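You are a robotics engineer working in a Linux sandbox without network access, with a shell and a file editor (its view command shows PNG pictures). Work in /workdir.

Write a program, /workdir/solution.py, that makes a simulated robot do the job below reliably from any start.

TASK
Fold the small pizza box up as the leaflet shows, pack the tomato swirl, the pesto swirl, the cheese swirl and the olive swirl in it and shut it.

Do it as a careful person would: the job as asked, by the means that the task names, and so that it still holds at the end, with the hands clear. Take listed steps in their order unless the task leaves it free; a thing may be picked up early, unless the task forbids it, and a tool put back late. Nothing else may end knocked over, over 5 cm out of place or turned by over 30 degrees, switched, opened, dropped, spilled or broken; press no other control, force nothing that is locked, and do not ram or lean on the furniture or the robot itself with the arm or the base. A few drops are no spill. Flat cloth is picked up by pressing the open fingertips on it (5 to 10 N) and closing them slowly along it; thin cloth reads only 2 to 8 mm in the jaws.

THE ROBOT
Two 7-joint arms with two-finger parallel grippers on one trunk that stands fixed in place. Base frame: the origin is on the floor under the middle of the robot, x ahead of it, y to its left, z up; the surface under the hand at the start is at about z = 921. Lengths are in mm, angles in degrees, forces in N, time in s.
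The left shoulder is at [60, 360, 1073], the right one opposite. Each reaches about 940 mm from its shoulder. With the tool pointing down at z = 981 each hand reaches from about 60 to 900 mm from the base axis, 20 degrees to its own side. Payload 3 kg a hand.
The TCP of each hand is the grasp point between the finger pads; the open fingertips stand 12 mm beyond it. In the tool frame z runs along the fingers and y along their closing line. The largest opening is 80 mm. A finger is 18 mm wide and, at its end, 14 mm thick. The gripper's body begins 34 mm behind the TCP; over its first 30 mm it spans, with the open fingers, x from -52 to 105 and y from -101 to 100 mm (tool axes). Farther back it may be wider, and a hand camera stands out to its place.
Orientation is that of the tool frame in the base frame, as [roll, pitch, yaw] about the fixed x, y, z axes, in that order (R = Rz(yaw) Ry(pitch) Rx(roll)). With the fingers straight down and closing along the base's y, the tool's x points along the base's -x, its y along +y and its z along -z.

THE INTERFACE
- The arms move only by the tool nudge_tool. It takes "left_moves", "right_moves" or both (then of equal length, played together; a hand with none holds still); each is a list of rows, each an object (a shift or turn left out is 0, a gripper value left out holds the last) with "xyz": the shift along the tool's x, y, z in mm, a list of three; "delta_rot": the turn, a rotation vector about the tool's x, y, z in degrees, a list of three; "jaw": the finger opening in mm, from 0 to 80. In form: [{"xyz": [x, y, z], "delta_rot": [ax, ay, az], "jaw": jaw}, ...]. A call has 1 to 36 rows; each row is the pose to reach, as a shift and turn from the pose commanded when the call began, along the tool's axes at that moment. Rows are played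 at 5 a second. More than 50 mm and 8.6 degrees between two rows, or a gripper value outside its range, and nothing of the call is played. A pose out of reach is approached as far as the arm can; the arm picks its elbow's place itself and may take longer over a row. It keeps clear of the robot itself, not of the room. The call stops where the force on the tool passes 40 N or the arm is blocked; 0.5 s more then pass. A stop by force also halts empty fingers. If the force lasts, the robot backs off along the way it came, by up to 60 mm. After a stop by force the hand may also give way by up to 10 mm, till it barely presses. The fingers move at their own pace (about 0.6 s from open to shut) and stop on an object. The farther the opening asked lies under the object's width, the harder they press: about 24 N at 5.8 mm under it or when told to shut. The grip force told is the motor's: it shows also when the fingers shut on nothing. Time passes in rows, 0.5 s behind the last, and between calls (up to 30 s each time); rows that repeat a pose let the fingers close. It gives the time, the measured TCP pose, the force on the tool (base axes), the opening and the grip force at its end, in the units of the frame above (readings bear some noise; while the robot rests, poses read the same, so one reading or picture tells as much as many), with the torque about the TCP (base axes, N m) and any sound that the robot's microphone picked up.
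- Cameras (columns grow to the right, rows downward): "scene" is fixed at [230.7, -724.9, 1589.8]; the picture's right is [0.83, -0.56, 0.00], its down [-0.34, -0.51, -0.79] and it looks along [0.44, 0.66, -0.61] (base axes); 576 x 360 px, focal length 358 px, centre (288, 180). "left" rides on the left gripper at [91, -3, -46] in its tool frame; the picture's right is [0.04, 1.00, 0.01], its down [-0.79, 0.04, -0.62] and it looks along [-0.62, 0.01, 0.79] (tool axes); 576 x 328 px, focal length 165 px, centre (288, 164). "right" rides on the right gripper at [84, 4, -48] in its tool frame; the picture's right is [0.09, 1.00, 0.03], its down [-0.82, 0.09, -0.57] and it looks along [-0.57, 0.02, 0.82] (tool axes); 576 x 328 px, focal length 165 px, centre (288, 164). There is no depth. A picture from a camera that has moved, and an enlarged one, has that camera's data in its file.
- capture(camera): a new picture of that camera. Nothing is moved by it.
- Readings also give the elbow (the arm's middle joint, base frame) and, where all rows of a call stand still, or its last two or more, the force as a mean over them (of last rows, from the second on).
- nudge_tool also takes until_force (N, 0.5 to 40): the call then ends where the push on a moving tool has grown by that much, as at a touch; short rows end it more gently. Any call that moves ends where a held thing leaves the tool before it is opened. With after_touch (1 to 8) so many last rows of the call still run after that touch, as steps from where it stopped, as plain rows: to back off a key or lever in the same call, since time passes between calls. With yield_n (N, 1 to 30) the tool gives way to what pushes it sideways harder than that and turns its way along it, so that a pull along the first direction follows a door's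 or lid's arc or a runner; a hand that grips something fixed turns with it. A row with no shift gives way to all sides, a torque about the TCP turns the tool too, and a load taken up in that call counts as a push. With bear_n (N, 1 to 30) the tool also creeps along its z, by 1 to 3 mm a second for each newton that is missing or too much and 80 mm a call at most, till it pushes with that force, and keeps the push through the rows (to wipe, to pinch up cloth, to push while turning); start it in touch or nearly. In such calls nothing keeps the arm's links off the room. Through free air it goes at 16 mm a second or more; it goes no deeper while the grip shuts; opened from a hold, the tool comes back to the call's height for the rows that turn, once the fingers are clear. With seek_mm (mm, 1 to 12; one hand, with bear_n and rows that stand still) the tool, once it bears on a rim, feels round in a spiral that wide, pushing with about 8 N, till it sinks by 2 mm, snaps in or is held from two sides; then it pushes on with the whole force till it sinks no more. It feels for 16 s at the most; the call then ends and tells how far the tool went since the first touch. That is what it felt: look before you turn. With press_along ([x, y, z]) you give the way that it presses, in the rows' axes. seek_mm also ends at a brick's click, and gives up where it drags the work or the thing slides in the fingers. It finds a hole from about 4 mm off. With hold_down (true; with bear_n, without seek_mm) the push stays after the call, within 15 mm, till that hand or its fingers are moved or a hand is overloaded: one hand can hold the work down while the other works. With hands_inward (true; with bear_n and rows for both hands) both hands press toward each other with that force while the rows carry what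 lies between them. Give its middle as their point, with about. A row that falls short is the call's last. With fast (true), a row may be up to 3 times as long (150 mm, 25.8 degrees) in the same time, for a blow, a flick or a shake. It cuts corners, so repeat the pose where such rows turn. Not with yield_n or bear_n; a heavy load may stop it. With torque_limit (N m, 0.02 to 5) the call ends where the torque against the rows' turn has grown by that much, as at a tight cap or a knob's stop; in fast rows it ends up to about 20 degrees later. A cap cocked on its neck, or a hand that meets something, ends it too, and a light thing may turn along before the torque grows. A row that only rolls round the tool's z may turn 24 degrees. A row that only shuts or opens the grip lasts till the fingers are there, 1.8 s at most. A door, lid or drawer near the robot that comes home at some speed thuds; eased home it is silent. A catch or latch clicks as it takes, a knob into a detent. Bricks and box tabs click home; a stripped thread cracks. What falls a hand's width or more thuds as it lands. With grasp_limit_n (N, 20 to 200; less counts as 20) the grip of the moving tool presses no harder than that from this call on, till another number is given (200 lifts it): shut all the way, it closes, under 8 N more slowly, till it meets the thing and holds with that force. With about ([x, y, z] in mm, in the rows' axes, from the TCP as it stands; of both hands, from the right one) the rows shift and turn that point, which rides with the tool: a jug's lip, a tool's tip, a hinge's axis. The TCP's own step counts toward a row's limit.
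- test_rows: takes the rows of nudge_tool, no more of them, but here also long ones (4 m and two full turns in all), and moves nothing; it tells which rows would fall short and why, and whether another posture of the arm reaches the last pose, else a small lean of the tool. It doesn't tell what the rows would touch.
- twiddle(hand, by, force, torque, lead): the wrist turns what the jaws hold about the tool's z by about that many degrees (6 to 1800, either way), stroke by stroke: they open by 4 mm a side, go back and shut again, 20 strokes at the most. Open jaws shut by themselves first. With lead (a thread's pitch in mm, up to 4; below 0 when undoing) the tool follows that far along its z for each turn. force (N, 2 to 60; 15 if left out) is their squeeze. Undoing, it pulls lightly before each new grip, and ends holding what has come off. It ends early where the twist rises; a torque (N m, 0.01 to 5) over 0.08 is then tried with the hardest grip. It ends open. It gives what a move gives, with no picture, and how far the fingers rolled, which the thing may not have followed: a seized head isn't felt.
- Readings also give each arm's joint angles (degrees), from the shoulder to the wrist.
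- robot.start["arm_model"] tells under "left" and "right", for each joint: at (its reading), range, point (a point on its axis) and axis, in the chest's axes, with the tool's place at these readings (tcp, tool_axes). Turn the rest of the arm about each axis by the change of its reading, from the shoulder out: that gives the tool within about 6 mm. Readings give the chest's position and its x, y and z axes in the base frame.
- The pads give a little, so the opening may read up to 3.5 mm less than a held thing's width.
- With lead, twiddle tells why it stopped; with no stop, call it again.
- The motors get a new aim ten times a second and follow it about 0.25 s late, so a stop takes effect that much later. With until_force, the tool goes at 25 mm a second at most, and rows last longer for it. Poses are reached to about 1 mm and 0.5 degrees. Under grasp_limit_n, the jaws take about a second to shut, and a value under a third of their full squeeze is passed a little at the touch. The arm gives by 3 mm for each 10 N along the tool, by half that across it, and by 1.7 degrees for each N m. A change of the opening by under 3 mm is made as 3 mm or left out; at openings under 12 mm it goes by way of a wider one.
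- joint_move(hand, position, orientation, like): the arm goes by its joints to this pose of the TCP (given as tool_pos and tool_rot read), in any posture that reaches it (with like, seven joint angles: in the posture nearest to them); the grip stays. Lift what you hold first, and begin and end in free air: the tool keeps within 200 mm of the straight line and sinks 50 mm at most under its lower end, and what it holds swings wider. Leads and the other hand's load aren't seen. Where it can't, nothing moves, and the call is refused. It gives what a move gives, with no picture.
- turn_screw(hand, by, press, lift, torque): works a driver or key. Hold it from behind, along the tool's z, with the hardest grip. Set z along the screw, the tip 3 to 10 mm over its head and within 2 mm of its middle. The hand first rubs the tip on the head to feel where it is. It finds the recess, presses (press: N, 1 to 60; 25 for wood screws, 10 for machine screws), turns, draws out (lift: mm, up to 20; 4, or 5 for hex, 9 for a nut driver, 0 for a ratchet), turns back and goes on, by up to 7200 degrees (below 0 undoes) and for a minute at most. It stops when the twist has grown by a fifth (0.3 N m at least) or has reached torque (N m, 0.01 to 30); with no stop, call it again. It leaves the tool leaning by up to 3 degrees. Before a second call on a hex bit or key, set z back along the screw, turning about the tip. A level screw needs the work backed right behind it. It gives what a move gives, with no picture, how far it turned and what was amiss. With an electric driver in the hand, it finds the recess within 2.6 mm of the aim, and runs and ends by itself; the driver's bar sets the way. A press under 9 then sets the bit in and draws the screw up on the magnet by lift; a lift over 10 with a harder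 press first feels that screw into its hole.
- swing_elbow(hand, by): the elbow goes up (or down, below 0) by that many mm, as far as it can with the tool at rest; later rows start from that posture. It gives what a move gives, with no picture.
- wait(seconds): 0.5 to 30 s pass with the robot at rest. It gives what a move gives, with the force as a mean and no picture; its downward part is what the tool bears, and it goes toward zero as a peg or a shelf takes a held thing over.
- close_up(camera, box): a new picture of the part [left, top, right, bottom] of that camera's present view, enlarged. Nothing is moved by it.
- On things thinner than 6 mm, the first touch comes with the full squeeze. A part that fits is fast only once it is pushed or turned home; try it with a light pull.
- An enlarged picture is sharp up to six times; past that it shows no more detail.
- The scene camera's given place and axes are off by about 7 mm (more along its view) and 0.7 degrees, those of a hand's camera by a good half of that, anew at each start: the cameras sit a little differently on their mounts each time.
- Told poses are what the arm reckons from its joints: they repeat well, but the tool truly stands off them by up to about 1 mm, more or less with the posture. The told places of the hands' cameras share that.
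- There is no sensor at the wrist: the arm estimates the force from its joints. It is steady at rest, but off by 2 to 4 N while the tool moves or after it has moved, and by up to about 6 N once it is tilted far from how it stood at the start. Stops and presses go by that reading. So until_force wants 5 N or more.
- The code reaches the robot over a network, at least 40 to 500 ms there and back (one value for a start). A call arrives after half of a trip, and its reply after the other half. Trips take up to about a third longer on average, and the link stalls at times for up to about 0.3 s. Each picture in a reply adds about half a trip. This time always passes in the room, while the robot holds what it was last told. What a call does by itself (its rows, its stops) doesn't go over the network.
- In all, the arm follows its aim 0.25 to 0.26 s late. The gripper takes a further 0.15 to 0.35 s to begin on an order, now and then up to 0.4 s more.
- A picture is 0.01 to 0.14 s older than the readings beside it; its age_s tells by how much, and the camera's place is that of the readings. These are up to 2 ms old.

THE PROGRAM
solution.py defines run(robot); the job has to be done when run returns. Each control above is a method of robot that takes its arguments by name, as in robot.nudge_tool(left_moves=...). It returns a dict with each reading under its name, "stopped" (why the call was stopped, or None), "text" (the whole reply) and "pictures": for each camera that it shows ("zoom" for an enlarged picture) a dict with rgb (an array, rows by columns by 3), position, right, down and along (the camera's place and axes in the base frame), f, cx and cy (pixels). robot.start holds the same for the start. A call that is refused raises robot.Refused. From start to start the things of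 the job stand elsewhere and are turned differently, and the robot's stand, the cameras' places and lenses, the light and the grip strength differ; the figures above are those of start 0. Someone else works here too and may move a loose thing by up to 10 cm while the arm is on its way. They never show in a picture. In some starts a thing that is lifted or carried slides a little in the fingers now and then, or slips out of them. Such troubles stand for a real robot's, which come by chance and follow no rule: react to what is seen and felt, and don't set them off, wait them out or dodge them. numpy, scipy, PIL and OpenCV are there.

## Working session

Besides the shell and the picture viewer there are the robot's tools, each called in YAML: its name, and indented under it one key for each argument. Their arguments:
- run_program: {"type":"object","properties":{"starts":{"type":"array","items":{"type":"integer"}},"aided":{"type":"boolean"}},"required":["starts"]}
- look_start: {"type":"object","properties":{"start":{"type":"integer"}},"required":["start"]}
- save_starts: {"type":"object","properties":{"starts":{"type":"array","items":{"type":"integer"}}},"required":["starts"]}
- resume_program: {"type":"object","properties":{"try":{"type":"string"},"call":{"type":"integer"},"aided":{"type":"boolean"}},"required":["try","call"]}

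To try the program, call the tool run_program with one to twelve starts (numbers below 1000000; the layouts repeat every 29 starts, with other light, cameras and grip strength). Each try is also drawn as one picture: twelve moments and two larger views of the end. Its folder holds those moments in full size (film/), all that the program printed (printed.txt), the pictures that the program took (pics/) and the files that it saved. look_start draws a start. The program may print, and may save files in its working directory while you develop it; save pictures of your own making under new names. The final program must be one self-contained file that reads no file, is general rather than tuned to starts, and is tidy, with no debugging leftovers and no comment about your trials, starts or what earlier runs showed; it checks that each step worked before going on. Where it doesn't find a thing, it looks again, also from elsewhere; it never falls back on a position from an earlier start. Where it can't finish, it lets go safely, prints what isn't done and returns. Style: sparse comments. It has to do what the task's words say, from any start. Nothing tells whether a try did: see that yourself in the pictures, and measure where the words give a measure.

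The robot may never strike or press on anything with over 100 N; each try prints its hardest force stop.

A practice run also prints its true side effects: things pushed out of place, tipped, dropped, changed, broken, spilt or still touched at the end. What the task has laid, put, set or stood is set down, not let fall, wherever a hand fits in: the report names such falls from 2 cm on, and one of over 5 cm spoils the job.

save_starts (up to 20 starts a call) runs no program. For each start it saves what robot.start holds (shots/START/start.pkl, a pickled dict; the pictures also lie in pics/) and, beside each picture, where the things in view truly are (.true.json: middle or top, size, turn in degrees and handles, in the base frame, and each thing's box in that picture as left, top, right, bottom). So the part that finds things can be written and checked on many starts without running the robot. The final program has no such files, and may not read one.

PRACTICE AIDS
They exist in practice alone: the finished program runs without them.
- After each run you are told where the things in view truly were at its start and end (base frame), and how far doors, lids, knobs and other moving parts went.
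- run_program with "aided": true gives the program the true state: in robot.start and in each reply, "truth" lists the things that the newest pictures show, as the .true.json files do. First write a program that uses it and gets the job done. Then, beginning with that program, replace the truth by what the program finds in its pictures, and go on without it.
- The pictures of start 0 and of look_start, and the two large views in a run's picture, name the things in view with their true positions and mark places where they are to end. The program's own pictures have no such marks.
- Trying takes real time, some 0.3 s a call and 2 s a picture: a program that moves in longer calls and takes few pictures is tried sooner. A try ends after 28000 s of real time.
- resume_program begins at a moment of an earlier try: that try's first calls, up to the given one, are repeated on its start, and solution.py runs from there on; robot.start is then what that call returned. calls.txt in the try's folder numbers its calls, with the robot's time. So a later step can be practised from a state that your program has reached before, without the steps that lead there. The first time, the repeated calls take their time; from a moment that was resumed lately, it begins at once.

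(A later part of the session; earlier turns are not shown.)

```bash
cd /workdir && cat src/room.py src/hands.py
```

```text
def mirrored(*points):
    return np.array([(u, v * k) for u, v in points for k in (1, -1)], float)


RIM = mirrored((201, 0), (199, 81), (148, 130), (75, 137), (0, 137), (-75, 137), (-146, 130),
               (-200, 124), (-250, 124), (-292, 124), (-357, 66), (-357, 0))
LID_RIM = mirrored((93, 0), *[(u, 88) for u in range(-320, 100, 59)])
WING_RIM = np.vstack([LID_RIM, mirrored((-196, 124), (-252, 130), (-292, 124), (-357, 66), (-365, 0))])
EAR_RIM = np.vstack([WING_RIM, mirrored((215, 0), (199, 81), (145, 125), (-145, 125))])
PRESS_SPOTS = mirrored((174, 50), (116, 112), (60, 112), (0, 112), (-60, 112), (-116, 112),
                       (-215, 103), (-272, 103), (-336, 40))

# For each stage: the box's turn against the left arm, its rim, what must lie on the table, where each wrist goes.
STAGES = {
    'sides': (11, np.vstack([RIM, mirrored((0, 165))]), mirrored((0, 160), (-92, 87)),
              [(0, 175), (0, 20)], [(0, -175), (0, -20)]),
    'ears': (11, EAR_RIM, mirrored((-92, 87)), [(143, 150), (110, 80), (-175, 0)],
             [(255, -14), (-143, -170), (143, -170)]),
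    'wings': (0, WING_RIM, [(-378, -19), (-252, -145)], [(-390, 0), (-252, 150), (-50, 88)],
              [(-252, -150), (115, -87)]),
    'pack': (0, LID_RIM, mirrored((-140, 87)), mirrored((33, 33), (-33, 33)), [(0, -100)]),
    'lid': (2, LID_RIM, [(-232, -87)], [(-470, 12), (-390, 0), (10, 30)], [(237, 0), (110, -87), (0, -87), (-115, -87)])}


def placed(places, points):
    """Points of the box's frame for each of many places (x, y, yaw)."""
    (u, v), (x, y, yaw) = np.transpose(points), places.T[:, :, None]
    return np.stack([x + u * cos(yaw) - v * sin(yaw), y + u * sin(yaw) + v * cos(yaw)], -1)


def distance(P, p):
    return np.linalg.norm(P[..., :2] - p[:2], axis=-1)


def short(of, values):
    return np.maximum(0, of - values).max(-1)


class Room:
    """Where on the table the box and the hands can go."""

    def __init__(self, edge, posts, board):
        self.edge, self.posts, self.board = edge, cKDTree(np.vstack([posts, (0, -2000)])), board

    def depth(self, P):
        return (P[..., :2] - self.edge.o[:2]) @ self.edge.R[:2, 0]

    def clearance(self, P):
        return np.min([distance(P, self.board) - 145, self.posts.query(P)[0] - 20, (580 - self.depth(P)) / 2,
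                       P[..., 0] - 20, *[distance(P, SHOULDER[s]) - 95 for s in SIDES]], axis=0)

    def ease(self, s, P):
        """By how much a hand there is within its reach and clear of what stands about."""
        d = distance(P, SHOULDER[s])
        return np.min([760 - d, d - 255, self.posts.query(P)[0] - 135, 520 - self.depth(P)], axis=0)

    def stage(self, name, near=None):
        yaw, rim, borne, *wrists = STAGES[name]
        places = grid(np.arange(340, 720, 10), np.arange(-380, 80, 10), np.arange(-9, 10, 3))
        cost = np.abs(places[:, 2]) + places[:, 2] ** 2 / 6 + .03 * distance(places, vec(520, -90))
        places[:, 2] += yaw + np.degrees(np.arctan2(*(places - SHOULDER['left']).T[1::-1]))
        gaps = self.clearance(placed(places, rim))
        cost += short(30, gaps) + 6 * short(0, gaps) + 3 * short(20, self.depth(placed(places, borne)))
        for s, points in zip(SIDES, wrists):
            ease = self.ease(s, placed(places, points))
            cost += 3 * short(10, ease) + .1 * short(50, ease)
        if near:
            cost += .3 * distance(places, near.o) + 1.1 * np.abs(places[:, 2] - near.yaw)
        x, y, yaw = places[cost.argmin()]
        return Frame((x, y, 0), yaw)

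    def route(self, start, goal):
        """Places (x, y, yaw) through which the flat blank can slide."""
        shape = (31, 37, 36)
        places = grid(260 + 20 * np.arange(31), 20 * np.arange(37) - 520, goal.yaw + 10 * np.arange(36))
        middles = places[:, :2].copy()
        places[:, :2] = placed(places, [(78, 0)])[:, 0]
        rim = placed(places, RIM)
        cost = (1 + short(35, self.clearance(rim)) ** 1.5 / 20 + short(0, self.depth(rim)) / 150
                + short(90, self.depth(middles)[:, None]) / 3
                + sum(short(60, self.ease(s, rim).max(1, keepdims=True) - 60) for s in SIDES) / 30)
        cells = np.indices(shape).reshape(3, -1)
        a, b, weights = [], [], []
        for step in grid(*[(-1, 0, 1)] * 3).astype(int)[14:]:
            to = cells + step[:, None]
            ok = ((to[:2] >= 0) & (to[:2] < np.array(shape)[:2, None])).all(0)
            a.append(np.flatnonzero(ok))
            b.append(np.ravel_multi_index(to[:, ok], shape, mode='wrap'))
            weights.append((cost[a[-1]] + cost[b[-1]]) * norm(step * (1, 1, 1.7)))
        graph = coo_matrix((np.concatenate(weights), (np.concatenate(a), np.concatenate(b))), (len(cost),) * 2)
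        first, last = ((distance(middles, f.world((-78, 0, 0))) + 9 * np.abs(wrap(places[:, 2] - f.yaw))).argmin()
                       for f in (start, goal))
        onward = dijkstra(graph, directed=False, indices=last, return_predecessors=True)[1]
        nodes = [first]
        while nodes[-1] != last:
            nodes.append(onward[nodes[-1]])
        way = np.vstack([(*start.o[:2], start.yaw), places[nodes[1:-1]], (*goal.o[:2], goal.yaw)])
        way[:, 2] = np.unwrap(way[:, 2], period=360)
        way[1:-1] = gaussian_filter1d(way, .8, axis=0, mode='nearest')[1:-1]
        return way

    def stroke(self, way):
        """The two spots to press on that carry the blank farthest along a route, and how far."""
        P = placed(way[:9], PRESS_SPOTS)
        left, right = ((self.ease(s, P) > 0) & (self.depth(P) > 25) for s in SIDES)
        apart = P[:, :, None] - P[:, None]
        span = np.linalg.norm(apart[0], axis=-1)
        good = left[:, :, None] & right[:, None] & (apart[..., 1] > 170) & (span > 200)
        count = np.cumprod(good, axis=0).sum(0)
        pair = np.unravel_index((count + np.minimum(span, 340) / 130 * (count > 1)).argmax(), span.shape)
        return PRESS_SPOTS[list(pair)], count[pair]


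TOE = (-9, 0, 12)
STAGGER = 35  # Hands that face each other stand this far to either side, clear of the forearms.


def ray(deg):
    return vec(cos(deg), 0, sin(deg))


def lid_point(a, reach, off=CARD / 2):
    """A point of the lid when it has swung up by a degrees, the back wall first."""
    return (vec(-91.5, 0, CARD / 2) + 51.2 * ray(180 - min(90.5, .93 * a))
            + reach * ray(180 - a) + off * ray(270 - a))


class Hands:
    """The single moves of the folding, in the frame of the box."""

    def __init__(self, robot):
        self.robot = robot
        self.rig = Rig(robot)
        self.box = Frame((0, 0, 921), 0)
        self.angles = dict.fromkeys(CREASES, 0.)
        self.high = 140

    def lifted(self, s, z=None, pose=None):
        p, *rest = pose or self.rig.cmd[s]
        return (p + Z * max(0, self.box.o[2] + (z or self.high) + 12 - p[2]), *rest)

    def travel(self, goals):
        """Up, apart, round, together and, slowly at the last, down."""
        g = self.rig
        up = {s: self.lifted(s) for s in SIDES}
        over = {**up, **{s: self.lifted(s, pose=goal) for s, goal in goals.items()}}
        middle = np.mean([over[s][0][1] for s in SIDES])

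        def apart(poses):
            return {s: (within_reach(s, p + Y * SIGN[s] * max(0, 160 - SIGN[s] * (p[1] - middle))), *rest)
                    for s, (p, *rest) in poses.items()}

        turning = max(norm(rotvec(up[s][1].T @ over[s][1])) for s in SIDES) > 35
        g.fly(up, *[apart(up), apart(over)] * turning, over, {s: self.lifted(s, 75, goals[s]) for s in goals})
        low = {s: [goal] for s, goal in goals.items() if goal[0][2] < self.box.o[2] + 87}
        if low:
            self.play(low, mm=11)

    def play(self, ways, **options):
        if not self.rig.go(ways, **options):
            raise Failed('a hand was stopped')

    def work(self, s, way, **options):
        self.play({s: way}, **options)

    def pressed(self, s, depth):
        """The pose that presses the fingertips on the card; the arm's give makes about 2 N a millimetre."""
        p, R = self.rig.cmd[s]
        low = p[2] + 12 * R[2, 2] - np.abs(R[2, :2]) @ (9, 13.5)
        return p + Z * (self.box.o[2] + CARD - depth - low), R

    def hold(self, s, force=19):
        self.work(s, [self.pressed(s, 6)], mm=2)
        depth = 6 + np.clip((force - self.rig.force(s)[2]) / 2.5, -2, 7)
        self.work(s, [self.pressed(s, depth)], mm=2)

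    def pinch(self, *sides):
        g = self.rig
        self.play({s: [(*g.cmd[s], 0)] * 4 for s in sides})
        if not all(.8 < g.last[s + '_opening'] < 7 for s in sides):
            raise Failed('the card is not between the fingers')

    def let_go(self, *sides, jaw=None):
        g = self.rig
        if jaw:
            g.go({s: [(*g.cmd[s], jaw)] * 3 for s in sides})
        for s in sides:
            g.cmd[s] = g.pose(s)
        g.fly({s: self.lifted(s) for s in sides})

    def presser(self, p, away, lean, forward=0):
        return self.box.pose((*p, 11), turn(Y, forward) @ down(heading(-away), away, lean), 0)

    def wall_grip(self, s, u, lean=15):
        R = turn(X, -SIGN[s]) @ down(90 + 90 * np.sign(u), X * np.sign(u), lean)
        return self.box.pose((u, 87 * SIGN[s], 33), R, np.interp(self.angles[s + ' side'], [65, 86], [70, 28]))

    def slide(self, way, spots):
        """Presses on the flat blank and slides it through a list of places."""
        g, b = self.rig, self.box
        line = unit((*(spots['left'] - spots['right']), 0)) if len(spots) == 2 else Y @ b.R
        self.travel({s: self.presser(p, line * SIGN[s], 6) for s, p in spots.items()})
        self.play({s: [self.pressed(s, 4)] for s in spots}, mm=2)
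        frames = [Frame((x, y, b.o[2]), yaw) for x, y, yaw in way]
        self.play({s: [(f.world(b.local(g.cmd[s][0])), f.R @ b.R.T @ g.cmd[s][1]) for f in frames] for s in spots},
                  mm=9)
        self.note('slid')
        self.box = frames[-1]
        self.let_go(*spots)

    def carry(self, s, goal):
        b = self.box
        self.travel({s: self.wall_grip(s, -50), OTHER[s]: self.aside(OTHER[s], b, goal)})
        self.pinch(s)
        p, R = self.rig.cmd[s]
        self.box = Frame((*goal.o[:2], b.o[2]), goal.yaw)
        self.work(s, [(self.box.world(b.local(p)), goal.R @ b.R.T @ R)], mm=15, deg=3)
        self.let_go(s, jaw=28)

    def aside(self, s, *places):
        y = SIGN[s] * max(SIGN[s] * f.o[1] + 330 for f in places)
        return within_reach(s, vec(places[0].o[0] - 130, y, self.box.o[2] + 230)), down(-45 * SIGN[s]), 80

    def release(self, s):
        """Eases the pressing hand off, so that the card sinks back gently, and lifts both."""
        self.work(s, [self.pressed(s, 1)], mm=4)
        self.work(s, [self.pressed(s, -9)], mm=1.5)
        self.let_go(*SIDES)

    def tilt(self, t, u, hinge, length, raised):
        """Starts a crease: t pins its flap to the table, a finger of the other hand lifts the opposite flap's edge.

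        An edge that lies flat holds on the fingertip's corner only for a low lift with the finger upright.
        """
        s, k = OTHER[t], -SIGN[t]
        edge = vec(2 * hinge, 0, 0) + length * ray(raised)
        bite, top, leans = (7, 52, (4.2, 12, 36)) if raised else (5, 20, (4.2, 3, -3))

        def at(bite, z, a=0):
            r, _, z = turn(Y, -a) @ (edge + (-bite, 0, z - min(7, edge[2])))
            R = turn(Y, -k * max(0, a - 20) / 2) @ down(0, Y * k, np.interp(z, [1, 15, 150], leans))
            return self.box.pose((u, k * (r - hinge), z), R, 50, (0, 25 * k, 12))

        way = [at(bite, -.7, a) for a in (4, 6, 9, *range(12, top + 1, 4))]
        self.travel({s: at(-13, 9), t: self.presser((u + 15 * k, -k * (hinge + 10.5)), -Y * k, 14, 11 * k)})
        self.hold(t, 21)
        self.work(s, [at(-9, 9), at(-7, 4), at(-5, -.7), at(bite, -.7), at(bite, -.7), way[0]], mm=3)
        self.note('bite')
        self.work(s, way)
        self.robot.wait(seconds=4.5)
        self.note('top', look=True)
        self.work(s, way[:5:-1] + [at(-20, 0, 18)] if raised else way[::-1] + [at(bite, 0, 1), at(-12, 0, 1)])
        self.release(t)

    def tilt_tray(self, t):
        """Starts the flap's crease: t pins the flap, the other hand swings the tray up about it."""
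        s, hinge = OTHER[t], self.box.world((-315.8, 0, CARD / 2))
        self.travel({s: self.wall_grip(s, 25, 25), t: self.presser((-326.3, 0), -X, 14)})
        self.pinch(s)
        self.hold(t, 21)
        p, R = self.rig.cmd[s]
        way = [(hinge + Q @ (p - hinge), Q @ R) for Q in (turn(self.box.R[:, 1], -a) for a in range(0, 49, 3))]
        self.work(s, way)
        self.robot.wait(seconds=3.5)
        self.note('top', look=True)
        self.work(s, way[:6:-1])
        self.work(t, [self.pressed(t, -30)], mm=8)
        self.work(s, way[6::-1], mm=12)
        self.let_go(s, jaw=28)

    def fold_over(self, s, holder, hinge, out, radius, now, over):
        """Pushes a raised flap over with the shut fingers and waits for the crease to set."""
        def at(a, gap=0):
            r = gap + np.interp(a, [4, 45], [max(radius, (radius + 7) * cos(now)), radius])
            p = hinge + turn(np.cross(out, Z), a) @ (out * r - Z * CARD / 2) + Z * CARD / 2
            return self.box.pose(p, down(heading(-out), out, np.interp(a, [0, 90, 155, 178], [4, 20, 20, 0])), 0, TOE)

        start = max(4, now - 30)
        self.travel({s: at(start, 20), OTHER[s]: holder})
        self.hold(OTHER[s])
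        self.work(s, [at(a) for a in np.linspace(start, over, int((over - start) / 7) + 1)], mm=10)
        self.robot.wait(seconds=5)
        self.note('over', over)
        self.work(s, [at(a) for a in np.linspace(over, 55, 8)] + [at(50, 25)])
        self.let_go(*SIDES)

    def push_ear(self, s, end, now, over):
        """One hand holds the far side wall; a finger of the other pushes an ear round toward its own wall."""
        k = SIGN[s]

        def at(a):
            # A low push far out keeps the wall from tipping inward, which would jam the ear on the floor.
            radius, z, lean = (np.interp(a, [70, 100], span) for span in ((51, 36), (14, 31), (10, 0)))
            u = 88.3 + radius * cos(a) + CARD / 2 * sin(a)
            pad = 86.5 - radius * sin(a) + CARD / 2 * cos(a) + np.interp(a, [70, 100], [13.5, 0])
            jaw = 54 if a < 105 else np.interp(a, [105, 130], [106, 88.1]) - pad
            return self.box.pose(((u + 9) * end, k * (pad + jaw / 2), z), down(90 + 90 * end, Y * k, lean), jaw)

        start = min(now - 22, 60)
        self.travel({OTHER[s]: self.wall_grip(OTHER[s], -55 * end, 20), s: at(start)})
        self.pinch(OTHER[s])
        self.work(s, [at(a) for a in np.linspace(start, over, int((over - start) / 6))])
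        self.robot.wait(seconds=5)
        self.note('over', over, self.rig.last[s + '_opening'])
        self.work(s, [(*at(a)[:2], at(a - 14)[2]) for a in np.linspace(over, 68, 14)])
        self.let_go(*SIDES, jaw=54)

    def on_front(self, s, u, z, lean, jaw, y=0):
        """Fingers astride the front wall; y picks a spot of the hand toward the outer finger."""
        R = down(-90 * SIGN[s], X, lean)
        return self.box.pose((u, 14 * SIGN[s], z), R, jaw, (0, np.sign(R[0, 1]) * y, 12))

    def lift_front(self, s):
        """The tray is raised for a moment so that a pad gets a full hold on the far edge."""
        t = OTHER[s]
        self.travel({t: self.wall_grip(t, -58, 22), s: self.on_front(s, 208, 9, 4.2, 50, 25)})
        self.pinch(t)
        p, R = self.rig.cmd[t]
        self.work(t, [(p + Z * 14, R)], mm=5)
        self.work(s, [self.on_front(s, u, z, 12, 50, 25) for u, z in ((206, 6), (204, 4), (192.5, 4))], mm=3)
        self.work(t, [(p, R)], mm=5)
        self.note('bite')
        way = [self.on_front(s, *front_point(a, min(4, a / 3), min(4, a / 3), np.interp(a, [30, 75], [43, 37])),
                             12, 50, 25) for a in [3, *range(6, 87, 4)]]
        self.work(s, way, mm=10)
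        self.robot.wait(seconds=3)
        self.note('lifted', look=True)
        self.work(s, way[:9:-3], mm=20)
        self.let_go(*SIDES, jaw=50)

    def roll_front(self, s):
        """Pushes the front wall upright, rolls the inner wall over the ears and squeezes the two together.

        The other hand bears on both back ears, which keeps the sides upright and so the front ears low.
        """
        g, t = self.rig, OTHER[s]
        now = vec(*[self.angles[name] for name in ('front', 'top', 'inner')]) - (3, 0, 0)
        upright = np.maximum(now + (0, 5, 4), (91, 0, 0))
        level = upright + vec(0, .9, .1) * max(0, 180 - upright.sum())

        def pushing(angles, gap=0):
            way = sum(angles)
            if way < 90:
                p = front_point(*angles, 49) + (gap, -np.interp(way, [45, 90], [9, 17]))
            else:
                p = front_point(*angles, 32) + gap * ray(way - 90)[::2]
            return self.on_front(s, *p, 0, 32, -29.5)

        def on_ears(z, jaw):
            return self.box.pose((-84, 0, z), down(0, -X, 25), jaw)

        if now[1:].sum() < 60:
            way = [pushing(now, 14), *map(pushing, np.linspace(now, upright, 6)),
                   *map(pushing, np.linspace(upright, level, 9))]
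        else:
            way = [self.on_front(s, 95.5 + 38 * cos(a), 38, 25, 50, 25) for a in range(0, 91, 10)]
            way += [self.on_front(s, 95.5, 41, lean, 50, 25) for lean in (20, 15, 10)]
            way += [self.on_front(s, 95.5, 44, 10, jaw, jaw / 2) for jaw in (44, 44, 38, 38, 32, 32)]
        self.travel({t: on_ears(62, 80), s: way[0]})
        self.work(t, [on_ears(48, 80)] + [on_ears(48 - d / 4, 80 - d) for d in (0, 7, 14, 21) for _ in range(3)], mm=2.5)
        self.work(s, way + [self.on_front(s, 95.5, z, 0, 32, 16) for z in range(44, 12, -3)], mm=5, tries=2)
        self.note('down', look=True)
        self.work(s, [self.on_front(s, 94, 14, 0, 0, 11)] + [self.on_front(s, 88.2, 16, 0, 0)] * 5, tries=2)
        self.note('shut', look=True)
        if g.last[s + '_opening'] > 22:
            raise Failed('the inner wall did not go down')
        g.fly({t: self.lifted(t, 75)}, {t: self.aside(t, self.box)})
        self.seat_tabs(s)

    def seat_tabs(self, s):
        """Leaning the pinch inward draws the tabs into their slots; the palm presses them home.

        Once they are in, the walls no longer spring against the loosened fingers.
        """
        def at(z, lean, jaw):
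            return self.on_front(s, 88.2, z, lean, jaw)

        for grip, z in ((0, 4), (8, -3)) * 2:
            self.work(s, [at(13, 0, grip)] * 6 + [at(5, 0, grip), at(4, -8, grip)] + [at(z, -8, grip)] * 3,
                      mm=2, deg=2, tries=2)
            self.work(s, [at(10, -8, 15)] * 4, mm=3, tries=2)
            self.work(s, [at(12, 0, 15)] + [at(-3, 0, 15)] * 15, mm=2, deg=3, tries=2)
            self.note('seat', self.rig.last[s + '_gripper_force'], look=True)
            if self.rig.last[s + '_gripper_force'] < .5:
                break
        self.work(s, [at(14, 0, 15)] + [at(14, 0, jaw) for jaw in (24, 40, 64) for _ in range(2)])
        self.let_go(s, jaw=64)

    def press_front(self, s):
        self.travel({s: self.on_front(s, 86, 14, 0, 40), OTHER[s]: self.aside(OTHER[s], self.box)})
        self.seat_tabs(s)

    def lift_lid(self, s):
        """Creases the back wall, lifting by the flap, while the other hand draws the tray within reach."""
        b, t = self.box, OTHER[s]
        grip = self.wall_grip(t, 25, 30)

        def shift(a):
            return -b.R[:, 0] * np.interp(a, [50, 100], [0, 140])

        def at(a, jaw=None):
            flap = np.interp(a, [0, 100], [self.angles['flap'] - 3, 30])
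            p = (vec(-91.5, 30 * SIGN[s], CARD / 2) + np.interp(a, [0, 30], [224.3, 227.3]) * ray(180 - a)
                 + 24 * ray(180 - flap - a))
            return Frame(b.o + shift(a), b.yaw).pose(p, down(-90 * SIGN[s], -X, 88 - flap - a), jaw)

        def swing(angles):
            self.play({s: [at(a) for a in angles], t: [(grip[0] + shift(a), grip[1]) for a in angles]})

        self.travel({t: grip, s: at(0, 36)})
        self.pinch(*SIDES)
        swing(range(0, 101, 4))
        self.robot.wait(seconds=5)
        self.note('lifted', look=True)
        swing([*range(100, 50, -4), 50])
        self.work(s, [at(50, 50)] * 3)
        self.let_go(t, jaw=28)

    def swung(self):
        return self.angles['back'] + self.angles['lid']

    def on_lid(self, s, p, y=53.5, lean=28, jaw=80):
        R = down(-90 * SIGN[s], -X, lean)
        return self.box.pose(p + Y * 12 * SIGN[s], R, jaw, (0, np.sign(R[0, 1]) * y, 12))

    def lower_lid(self, s):
        """Pushes the lid over from behind, a finger at the back wall, till the wings are in.

        A lid that is creased already would bring its wings down on the ears, so then the wall goes up first.
        """
        g, t = self.rig, OTHER[s]
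        if self.angles['lid'] > 30:
            rear = np.vstack(folded(self.angles.values()))[:, 0].min()
            rise = [self.on_lid(s, (u, 0, 46), -10, 40, 20) for u in np.linspace(rear - 60, -106, 14)]
            over = [self.on_lid(s, (jaw / 6 - 109, 0, 46), -jaw / 2, 40, min(80, jaw + 6))
                    for jaw in range(20, 81, 6) for _ in range(3)]
            onward = []
        else:
            start = np.clip(self.swung() - 9, 15, 55)
            rise = [self.on_lid(s, lid_point(start, 170) - (17, 0, 12))]
            rise += [self.on_lid(s, lid_point(a, 170) - 14 * ray(118)) for a in np.linspace(start, 60, 8)]
            over = [self.on_lid(s, lid_point(a, np.interp(a, [75, 92, 108, 125], [158, 140, 135, 86])))
                    for a in range(65, 138, 3)]
            onward = [self.on_lid(s, lid_point(a, 86)) for a in (144, 152)]
        self.travel({t: self.wall_grip(t, 62, 33), s: rise[0]})
        self.pinch(t)
        for way in (rise, over):
            self.work(s, way, mm=22)
            g.raise_elbow(s, 50)
        self.note('over', look=True)
        p, R = g.cmd[t]
        self.work(t, [(p, R, 28)] * 4 + [(p - R[:, 2] * 50, R), self.at_flap((150, 0, 125))], mm=25)
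        self.work(s, onward + [self.on_lid(s, lid_point(a, 72.5), 40) for a in (156, 160)], mm=10, deg=3)
        self.note('down', look=True)

    def at_flap(self, p, lean=25):
        return self.box.pose(p, down(180, X, lean), 40, TOE)

    def tuck_flap(self, s):
        t, at = OTHER[s], self.at_flap

        def tuck(a, flap, reach):
            return at(lid_point(a, 173.1, 0) + reach * ray(180 - a - flap) + CARD / 2 * ray(270 - a - flap))

        self.work(t, [at((112, 0, 125)), tuck(160, 35, 37)], mm=25)
        self.work(t, [tuck(160, a, np.interp(a, [45, 120], [36, 24])) for a in range(45, 121, 15)], mm=4)
        self.note('tucked', look=True)
        self.play({s: [self.on_lid(s, lid_point(a, 72.5), 40) for a in range(160, 172)],
                   t: [tuck(a, 120, 24) for a in range(160, 172)]})
        self.work(t, [at((100, 0, 63)), at((100, 0, 105), 15), at((60, 0, 105), 10)], mm=15)

    def press_lid(self, s):
        self.work(s, [self.at_flap((60, 0, 59), 10)], mm=4)
        self.note('press', look=True)
        self.robot.wait(seconds=6)
        self.let_go(*SIDES)


def front_point(wall, top, inner, reach):
    """(u, z) of a point on the inner wall's outer face, with the three front creases at these angles."""
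    way = wall + top + inner
    return (vec(91.5, 0, CARD / 2) + 51 * ray(wall) + 7.1 * ray(wall + top)
            + reach * ray(way) + CARD / 2 * ray(way - 90))[::2]


def within_reach(s, p, most=760):
    d, most = distance(p, SHOULDER[s]), min(most, 88 + np.sqrt(705 ** 2 - (p[2] + 207 - SHOULDER[s][2]) ** 2))
    return p + (p - SHOULDER[s]) * (1, 1, 0) * (np.clip(d, 290, most) / d - 1)
```

```bash
cd /workdir && cat src/job.py
```

```text
LOOKOUTS = (((420, 230, 0), (420, -230, 0)), ((450, 160, -70), (450, -330, 60)), ((660, 160, -110), (660, -290, 160)))


class Job(Hands):
    """Looks, decides on the next move and checks what it did."""

    def __init__(self, robot):
        super().__init__(robot)
        self.mounts = dict.fromkeys((*SIDES, 'scene'), np.zeros(6))
        self.room = None
        self.focus = -78
        self.doubt = 8
        self.kept = []
        self.size = vec(53, 25.5)

    def snap(self, camera):
        picture = self.robot.capture(camera=camera)['pictures'][camera]
        hand = (*self.rig.pose(camera), self.rig.last[camera + '_opening']) if camera in SIDES else None
        return picture, camera, hand

    def view(self, shot, kind=View):
        picture, camera, hand = shot
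        return kind(picture, self.box.o[2], camera, hand, self.mounts[camera])

    def fit_box(self, views, place, moved=(), search=0):
        """The match, place and crease angles that best explain the views, from a guess."""
        def bodies(q):
            return [Frame(q[:3], q[3]).world(b) for b in folded(q[4:])]

        angles = list(self.angles.values())
        for span in (search, search / 5) if search else ():
            steps = np.linspace(-span, span, 15)
            place = best_place(views, folded(angles), place.o[2], place.o[0] + steps, place.o[1] + steps,
                               place.yaw + steps / 3)
        bent = {c for c, a in self.angles.items() if a > 8}
        bent |= {'back'} if bent else set()
        spread = [12, 12, self.doubt, 5] + [12 if c in moved else 2 * (c in bent) for c in CREASES]
        q, _, match = fit_outline(views, bodies, [*place.o, place.yaw, *angles], spread)
        for i in map(CREASES.index, moved):
            trials = np.tile(q, (35, 1))
            trials[:, 4 + i] = np.arange(0, 140, 4)
            q = max(trials, key=lambda t: sum(v.agreement(bodies(t)) for v in views) - abs(t[4 + i] - angles[i]))
        if moved:
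            q, _, match = fit_outline(views, bodies, q, spread, (5, 3, 2.5))
        return match.mean(), Frame(q[:3], wrap(q[3])), dict(zip(CREASES, q[4:]))

    def survey(self, moved=()):
        """Finds the box, and at first the rest of the scene, from high above the table."""
        for shift in (0, 70, -70):
            shots = []
            for stands in LOOKOUTS:
                self.travel({s: (vec(x, y + shift, 1250), turn(Z, yaw) @ down(0, X, 25), 80)
                             for s, (x, y, yaw) in zip(SIDES, stands)})
                shots += [self.snap(s) for s in SIDES]
            if not self.room:
                views = [self.view(shot, PastryView) for shot in shots]
                edge = find_table_edge(views, self.box.o[2])
                swirls = spot_swirls(views, edge)
                if len(swirls) < (3 if shift else 4) or distance(swirls, swirls.mean(0)).max() > 190:
                    continue
                self.room = Room(edge, find_posts(views[3::2], edge), swirls.mean(0))
            views = [self.view(shot) for shot in shots + [self.snap('scene')]]
            place = best_place(views, folded(self.angles.values()), self.box.o[2],
                               np.arange(300, 900, 25), np.arange(-500, 250, 25), np.arange(0, 360, 10))
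            match, *found = max((self.fit_box(views, p, moved, 35)
                                 for p in (place, Frame(place.world((-156, 0, 0)), place.yaw + 180))),
                                key=lambda f: f[0])
            self.note('survey', match, self.room.edge.o, self.room.board, self.room.posts.n, self.room.posts.maxes)
            if match > .35:
                self.box, self.angles = found
                return
        raise Failed('the box or the swirls are not to be seen')

    def viewpoints(self):
        line = turn(Z, np.clip(wrap(2 * self.box.yaw) / 2, -45, 20)) @ Y
        middle = self.box.world((self.focus, 0, self.high + 50))
        for s in SIDES:
            p = middle + 115 * SIGN[s] * line
            middle += within_reach(s, p, 735) - p
        return {s: (middle + 88 * k * line, down(heading(-k * line), k * line, 8), 80) for s, k in SIGN.items()}

    def look(self, *moved):
        """Measures the box anew, above all the creases named."""
        for _ in range(4):
            aimed = self.box
            self.travel(self.viewpoints())
            views = [self.view(self.snap(s)) for s in SIDES]
            found = self.fit_box(views, aimed, moved)
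            for search in (35, 150):
                if found[0] < .72:
                    found = max(found, self.fit_box(views, aimed, moved, search), key=lambda f: f[0])
            self.seen(found, moved)
            if found[0] < (.4 if self.doubt else .55):
                self.survey(moved)
                continue
            _, self.box, self.angles = found
            if distance(aimed.o, self.box.o) < 60:
                return
        raise Failed('the box cannot be measured')

    def attempt(self, move, *args, expect=None):
        """Makes a move, gets the hands free if it goes wrong, and looks at what came of it."""
        try:
            move(*args)
            worked = True
        except Failed as trouble:
            print('A move failed:', trouble)
            self.note('failed', look=True)
            self.get_clear()
            worked = False
        self.angles.update(expect or {})
        self.look(*expect or ())
        return worked

    def get_clear(self):
        g = self.rig
        g.carrying = False
        for _ in range(3):
            g.cmd = {s: g.pose(s) for s in SIDES}
            jaws = {s: max(g.last[s + '_opening'], 64) if g.last[s + '_opening'] > .8 else None for s in SIDES}
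            try:
                if g.go({s: [(*g.cmd[s], jaws[s])] * 5 + [self.lifted(s)] for s in SIDES}, mm=20):
                    break
            except Failed as trouble:
                print('A move failed:', trouble)

    def feel_height(self, *sides):
        g, b, heights = self.rig, self.box, []
        for s in sides:
            spots = b.world(grid((-230, -115, 0), (0,), (CARD,)))
            p = spots[np.minimum(self.room.ease(s, spots[:, :2]), self.room.depth(spots) - 60).argmax()]
            reach = 6 + 4 * self.doubt
            self.travel({s: (p + Z * (12 + reach), down(0), 0), OTHER[s]: self.aside(OTHER[s], Frame(p, 0))})
            if g.go({s: [(p + Z * (12 - reach), down(0))]}, mm=2.5, until_force=7):
                raise Failed('the table is not where it was seen')
            heights.append(g.spot(s)[2] - CARD)
            self.let_go(s)
        self.note('height', heights)
        b.o[2] = np.mean(heights)

    def calibrate(self):
        """Finds how the hands' cameras sit by viewing the flat blank from all round."""
        b, shots = self.box, []
        for s in SIDES:
            p = within_reach(s, b.world((-60, 0, 0)), 660)
            for i, (swing, z, lean) in enumerate(((90, 152, 0), (0, 230, 10), (-90, 152, -5), (-175, 220, 0))):
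                yaw = heading(p - SHOULDER[s]) + swing * SIGN[s]
                pose = p + Z * z, down(yaw, turn(Z, yaw) @ X, lean), 80
                (self.rig.fly if i else self.travel)({s: pose, OTHER[s]: self.aside(OTHER[s], Frame(p + 50 * Y * -SIGN[s], 0))})
                shots.append(self.snap(s))
        views = [self.view(shot) for shot in shots]
        flat, part = folded(self.angles.values()), {'left': slice(3, 9), 'right': slice(9, 15)}
        q, _, match = fit_outline(views, lambda q: [Frame((*q[:2], b.o[2]), q[2]).world(body) for body in flat],
                                  [*b.o[:2], b.yaw] + [0] * 12, [10, 10, 3] + [3, 3, 5, .4, .4, .4] * 2,
                                  mounts=lambda q, view: q[part[view.side]])
        self.note('calibrated', q, match * 100)
        if match.reshape(2, -1).mean(1).min() > .55 and match.min() > .4:
            self.mounts.update({s: q[part[s]] for s in SIDES})
            self.doubt = 0

    def off(self, goal):
        return distance(self.box.o, goal.o) + 3 * abs(wrap(self.box.yaw - goal.yaw))

    def lay_out(self):
        """Slides the blank to where both hands can work on it."""
        self.survey()
        for _ in range(3):
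            before = self.box
            self.feel_height('right')
            self.doubt = .01
            self.look()
            if self.off(before) < 40:
                break
        goal = self.room.stage('sides', self.room.stage('ears'))
        for _ in range(14):
            if self.off(goal) > 18:
                way = self.room.route(self.box, goal)
                spots, count = self.room.stroke(way)
                self.note('stroke', goal.o, goal.yaw, spots.ravel(), way[max(count - 1, 0)], len(way))
                if count > 1:
                    self.attempt(self.slide, way[1:count], dict(zip(SIDES, spots)))
                else:
                    step = 90 * unit(goal.world((-78, 0, 0))[:2] - self.box.world((-78, 0, 0))[:2])
                    self.attempt(self.slide, [way[0] + (*step, 0)], {'right': vec(-60, 0)})
            elif self.doubt:
                self.feel_height(*SIDES)
                self.attempt(self.calibrate)
            else:
                self.focus = -20
                return
        raise Failed('the blank would not go to its place')

    def bring(self, goal):
        for _ in range(3):
            if self.off(goal) > 18:
                self.attempt(self.carry, 'left', goal)

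    def begin_pair(self, part, *where):
        """Raises two opposite flaps, each by way of the other, far enough for a finger to get under them."""
        for enough in np.linspace(11, 8, 9):
            s, t = sorted(SIDES, key=lambda side: self.angles[side + part])
            if self.angles[s + part] > enough:
                return
            if self.angles[t + part] < 7:
                self.attempt(self.tilt, t, *where, 0)
            raised = max(4, self.angles[t + part])
            self.attempt(self.tilt, s, *where, raised, expect={s + part: 18, t + part: raised + 5})
        raise Failed('the%ss will not come off the table' % part)

    def crease(self, name, target, limit, move):
        """Folds past the target, by as much as the card has been springing back, until the crease rests there."""
        over = 0
        for _ in range(5):
            now = self.angles[name]
            if now > target - 5 or (over == limit and now > target - 15):
                return
            over = min(limit, max(target / np.median(self.kept or .58), over + 6 * (now > target - 20)))
            if self.attempt(*move(), now, over, expect={name: over * np.median(self.kept or .58)}):
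                self.kept += [self.angles[name] / over] * int(.42 < self.angles[name] / over < .85)
        if self.angles[name] < target - 10:
            raise Failed('the %s will not stay folded' % name)

    def fold_sides(self):
        self.begin_pair(' side', 0, 86.5, 51)
        for s, k in SIGN.items():
            self.crease(s + ' side', 83, 142, lambda: (
                self.fold_over, s, self.presser((15 * k, -40 * k), -Y * k, 8), vec(-15 * k, 86.5 * k, 0), Y * k, 42))

    def fold_ears(self):
        self.bring(self.room.stage('ears', self.box))
        for end, name, target, limit in ((1, ' front ear', 83, 155), (-1, ' back ear', 97, 170)):
            for s in SIDES:
                self.crease(s + name, target, limit, lambda: (self.push_ear, s, end))

    def fold_front(self):
        for _ in range(6):
            if self.angles['front'] < 28:
                self.attempt(self.lift_front, 'right', expect={'front': 47})
                continue
            move = self.press_front if self.angles['front'] > 70 else self.roll_front
            upright = dict.fromkeys(
                ('front', 'top', 'inner', 'left side', 'right side', 'left front ear', 'right front ear'), 89)
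            if self.attempt(move, 'right', expect=upright) and self.angles['front'] > 70:
                self.angles.update(upright)
                return
        raise Failed('the tabs do not hold the front wall')

    def fold_lid(self):
        self.focus = -190
        self.bring(self.room.stage('wings'))
        self.begin_pair(' wing', -244, 82.2, 42.3)
        for _ in range(4):
            if self.angles['flap'] < 11:
                self.attempt(self.tilt_tray, 'left', expect={'flap': 18})
        if self.angles['flap'] < 11:
            raise Failed('the flap will not come off the table')
        self.crease('flap', 72, 150, lambda: (
            self.fold_over, 'left', self.presser((-190, 0), X, 16), vec(-315.8, 0, 0), -X, 34))
        for s, k in SIGN.items():
            self.crease(s + ' wing', 97, 172, lambda: (
                self.fold_over, s, self.presser((STAGGER * k - 244, -35 * k), -Y * k, 16),
                vec(-STAGGER * k - 244, 82.2 * k, 0), Y * k, 34))

    def fit_swirl(self, views, p):
        """(x, y, foot, width, height) of the swirl near p, and each view's match. On the card its foot is in shade."""
        u, v, _ = self.box.local((*p[:2], 0))
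        if -316 < u < 90 and abs(v) < 87:
            guess, spread, shade = (*p[:2], self.box.o[2] + CARD, *self.size), (8, 8, 0, 0, 0), vec(0, 0, 6, -1, -6)
        else:
            guess, spread, shade = (*p[:2], self.box.o[2] + 8, *self.size), (8, 8, 6, 4, 1.5), 0
        q, _, match = fit_outline(views, lambda q: [bun(*q + shade)], guess, spread)
        return q, match

    def see_swirls(self, spot):
        z, views = self.box.o[2], []
        yaw = heading(spot - SHOULDER['left'])
        for k in (1, -1):
            p = within_reach('left', vec(*spot[:2], z + 175) + turn(Z, yaw) @ vec(30, 35 * k, 0), 735)
            self.travel({'left': (p, down(yaw - 15 * k), 80), 'right': self.aside('right', self.box, Frame(p, 0))})
            views.append(self.view(self.snap('left'), PastryView))
        fits = [self.fit_swirl(views, p) for p in find_swirls(views, self.room.edge)]
        self.note('swirls', *[np.r_[q, m * 100] for q, m in fits])
        return [(q, views) for q, match in fits
                if match.mean() > .35 and 40 < q[3] < 66 and q[2] < z + 24 and distance(q, spot) < 190]

    def grasp_for(self, swirl, others):
        """The turn of the hand that leaves the fingers the most room."""
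        p, width = vec(*swirl[:2], swirl[2] + 7), swirl[3]
        back = unit((SHOULDER['left'] - p) * (1, 1, 0))
        lean = np.clip((distance(p, SHOULDER['left']) - 765) / 3.6, 0, 25)
        card = np.vstack([np.linspace(b, np.roll(b, 1, axis=0), 20).reshape(-1, 3)
                          for b in folded(self.angles.values())])
        things = np.vstack([self.box.world(card[card[:, 2] > 20])] + [bun(*q) for q in others])

        def room(yaw):
            near = np.abs((things - p) @ turn(Z, yaw))[:, :2] - (0, width / 2 + 13)
            return min(12, np.linalg.norm(np.maximum(np.abs(near) - (9, 7), 0), axis=1).min())

        turned = max(range(-85, 86, 5), key=lambda a: room(heading(-back) + a) - abs(a) * (1 + lean / 4) / 40)
        R = down(heading(-back) + turned, back, lean)
        return p - 12 * R[:, 2], R, lean

    def transfer(self, swirl, views, others, spot):
        """Takes a swirl with a light squeeze and sets it down at a spot of the tray. True if it got there in hand."""
        g, s = self.rig, 'left'
        p, R, _ = self.grasp_for(swirl, others)
        self.travel({s: (p + Z * 70, R, 80)})
        views = views + [self.view(self.snap(s), PastryView)]
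        swirl, match = self.fit_swirl(views, swirl)
        self.note('hover', swirl, match * 100)
        if match[-1] < .4:
            return False
        p, R, lean = self.grasp_for(swirl, others)
        width, in_hand = swirl[3], (bun(*swirl) - p) @ R

        def at(z):
            return self.box.pose((*spot, z), down(45))

        def set_down(q, Q, *_):
            g.carrying = True
            held = g.go({s: [(q + Z * 4, Q), (q, Q)]}, mm=8)
            g.carrying = False
            self.note('set', held, look=True)
            self.work(s, [(*g.cmd[s], width + 5)] * 5 + [self.lifted(s, 60)], mm=12)
            return held

        self.work(s, [(*g.cmd[s], width + 11)] * 2 + [(p + Z * 30, R)], mm=10)
        match = self.fit_swirl(views + [self.view(self.snap(s), PastryView)], swirl)[1]
        self.note('last', match * 100)
        if match[-1] < .4:
            return False
        self.work(s, [(p, R)], mm=4, until_force=7)
        self.work(s, [(p, R, width - 3.4)] * 2)
        self.robot.wait(seconds=1.5)
        self.note('grip', g.last[s + '_opening'], g.last[s + '_gripper_force'])
        self.work(s, [self.lifted(s, 78)], mm=15)
        try:
            for _ in range(3):
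                self.work(s, g.sweep(s, g.cmd[s], at(78), 20), mm=25)
                if self.check_load(s, in_hand):
                    return set_down(*at(CARD + 8 + width / 2 * sin(lean)))
        except Failed as trouble:
            print('A move failed:', trouble)
        self.work(s, g.sweep(s, g.cmd[s], self.lifted(s, 78, (p, R)), 20), mm=25)
        set_down(p, R)
        return False

    def check_load(self, s, in_hand):
        """Makes sure that the swirl is still held. True if the tray is still under it."""
        shot, aimed, (p, R) = self.snap(s), self.box, self.rig.pose(s)
        slid, _, match = fit_outline([self.view(shot, PastryView)], lambda q: [p + (in_hand + q) @ R.T], (0, 0, 0),
                                     (3, 1, 3))
        self.note('load', slid, match * 100, self.rig.last[s + '_gripper_force'], self.rig.last[s + '_opening'])
        if match[0] < .55 and self.rig.last[s + '_gripper_force'] < .35:
            raise Failed('the swirl has left the fingers')
        views = [self.view(shot), self.view(self.snap(OTHER[s]))]
        views[0].hide(p + (in_hand * 1.2 - in_hand.mean(0) * .2 + slid) @ R.T)
        found = self.fit_box(views, aimed)
        if found[0] < .6:
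            found = max(found, self.fit_box(views, aimed, search=150), key=lambda f: f[0])
        self.seen(found, ())
        if found[0] > .5:
            self.box = found[1]
        return self.off(aimed) < 12

    def pack(self):
        places, laid = [self.room.board], set()
        self.bring(self.room.stage('pack', self.box))
        for _ in range(12):
            swirls = []
            for place in places:
                if len(swirls) < 4:
                    for q, views in self.see_swirls(place):
                        swirls += [(q, views)] * all(distance(q, known) > 30 for known, _ in swirls)
            if swirls and not laid:
                self.size = np.median([q[3:] for q, _ in swirls], axis=0)
            half = self.size[0] / 2
            free, loose = {(1, 1), (1, -1), (-1, 1), (-1, -1)}, []
            for q, views in swirls:
                at = self.box.local(q[:3])[:2]
                if tuple(np.sign(at)) in laid & free and half - 3 < np.abs(at).min() and np.abs(at).max() < 75 - half:
                    free.remove(tuple(np.sign(at)))
                else:
                    loose.append((q, views))
            if not free:
                return
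            laid -= free
            if loose:
                q, views = min(loose, key=lambda item: distance(item[0], self.box.o))
                others = [other for other, _ in swirls if other is not q]
                corner = max(free, key=lambda c: distance(self.box.world((*c, 0)), self.room.board))
                try:
                    if self.transfer(q, views, others, vec(*corner) * max(32, half + 3)):
                        laid.add(corner)
                except Failed as trouble:
                    print('A move failed:', trouble)
                    self.get_clear()
            else:
                self.look()
            between = (self.box.o + self.room.board) / 2
            places = [self.box.o, self.room.board, between, between - 200 * X, self.room.board + 150 * Y,
                      self.room.board - 200 * X, between + 120 * X]
        raise Failed('not all four swirls are in the box')

    def close_lid(self):
        if self.swung() < 168:
            self.lower_lid('left')
            self.tuck_flap('left')
        else:
            self.travel({'left': self.aside('left', self.box), 'right': self.at_flap((60, 0, 105), 10)})
        self.press_lid('right')

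    def is_shut(self):
        """A shut box shows a plain block's outline; a wing or flap left outside would spoil it."""
        def bodies(q):
            angles = {**dict.fromkeys(CREASES, 90), 'back': 88, 'lid': q[3]}
            return [Frame((*q[:2], b.o[2]), q[2]).world(body) for body in folded(angles.values())]

        b, views = self.box, [self.view(self.snap(s)) for s in SIDES]
        q, _, match = fit_outline(views, bodies, (*b.o[:2], b.yaw, 89), (10, 10, 4, 5))
        self.note('shut?', q, match * 100)
        return match.mean() > .8 and q[3] > 89

    def shut(self):
        self.look()
        for _ in range(6):
            if self.swung() < 22:
                self.bring(self.room.stage('lid', self.box))
                self.focus, self.high = -60, 220
                self.attempt(self.lift_lid, 'left', expect={'back': 33})
                continue
            self.focus, self.high = 0, max(220, np.vstack(folded(self.angles.values()))[:, 2].max() + 45)
            self.attempt(self.close_lid, expect={'back': 88, 'lid': 91, 'flap': 90})
            if self.swung() > 160 and self.is_shut():
                return
        raise Failed('the lid is not shut')


def run(robot):
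    job = Job(robot)
    steps = [('laying out the blank', job.lay_out), ('the sides', job.fold_sides), ('the ears', job.fold_ears),
             ('the front wall', job.fold_front), ('the wings and flap', job.fold_lid),
             ('packing the swirls', job.pack), ('shutting the lid', job.shut)]
    for i, (_, step) in enumerate(steps):
        try:
            step()
        except (Failed, robot.Refused) as trouble:
            job.get_clear()
            print('Stopped: %s. Not done: %s.' % (trouble, ', '.join(name for name, _ in steps[i:])))
            return
    print('The box is folded, packed and shut.')
```

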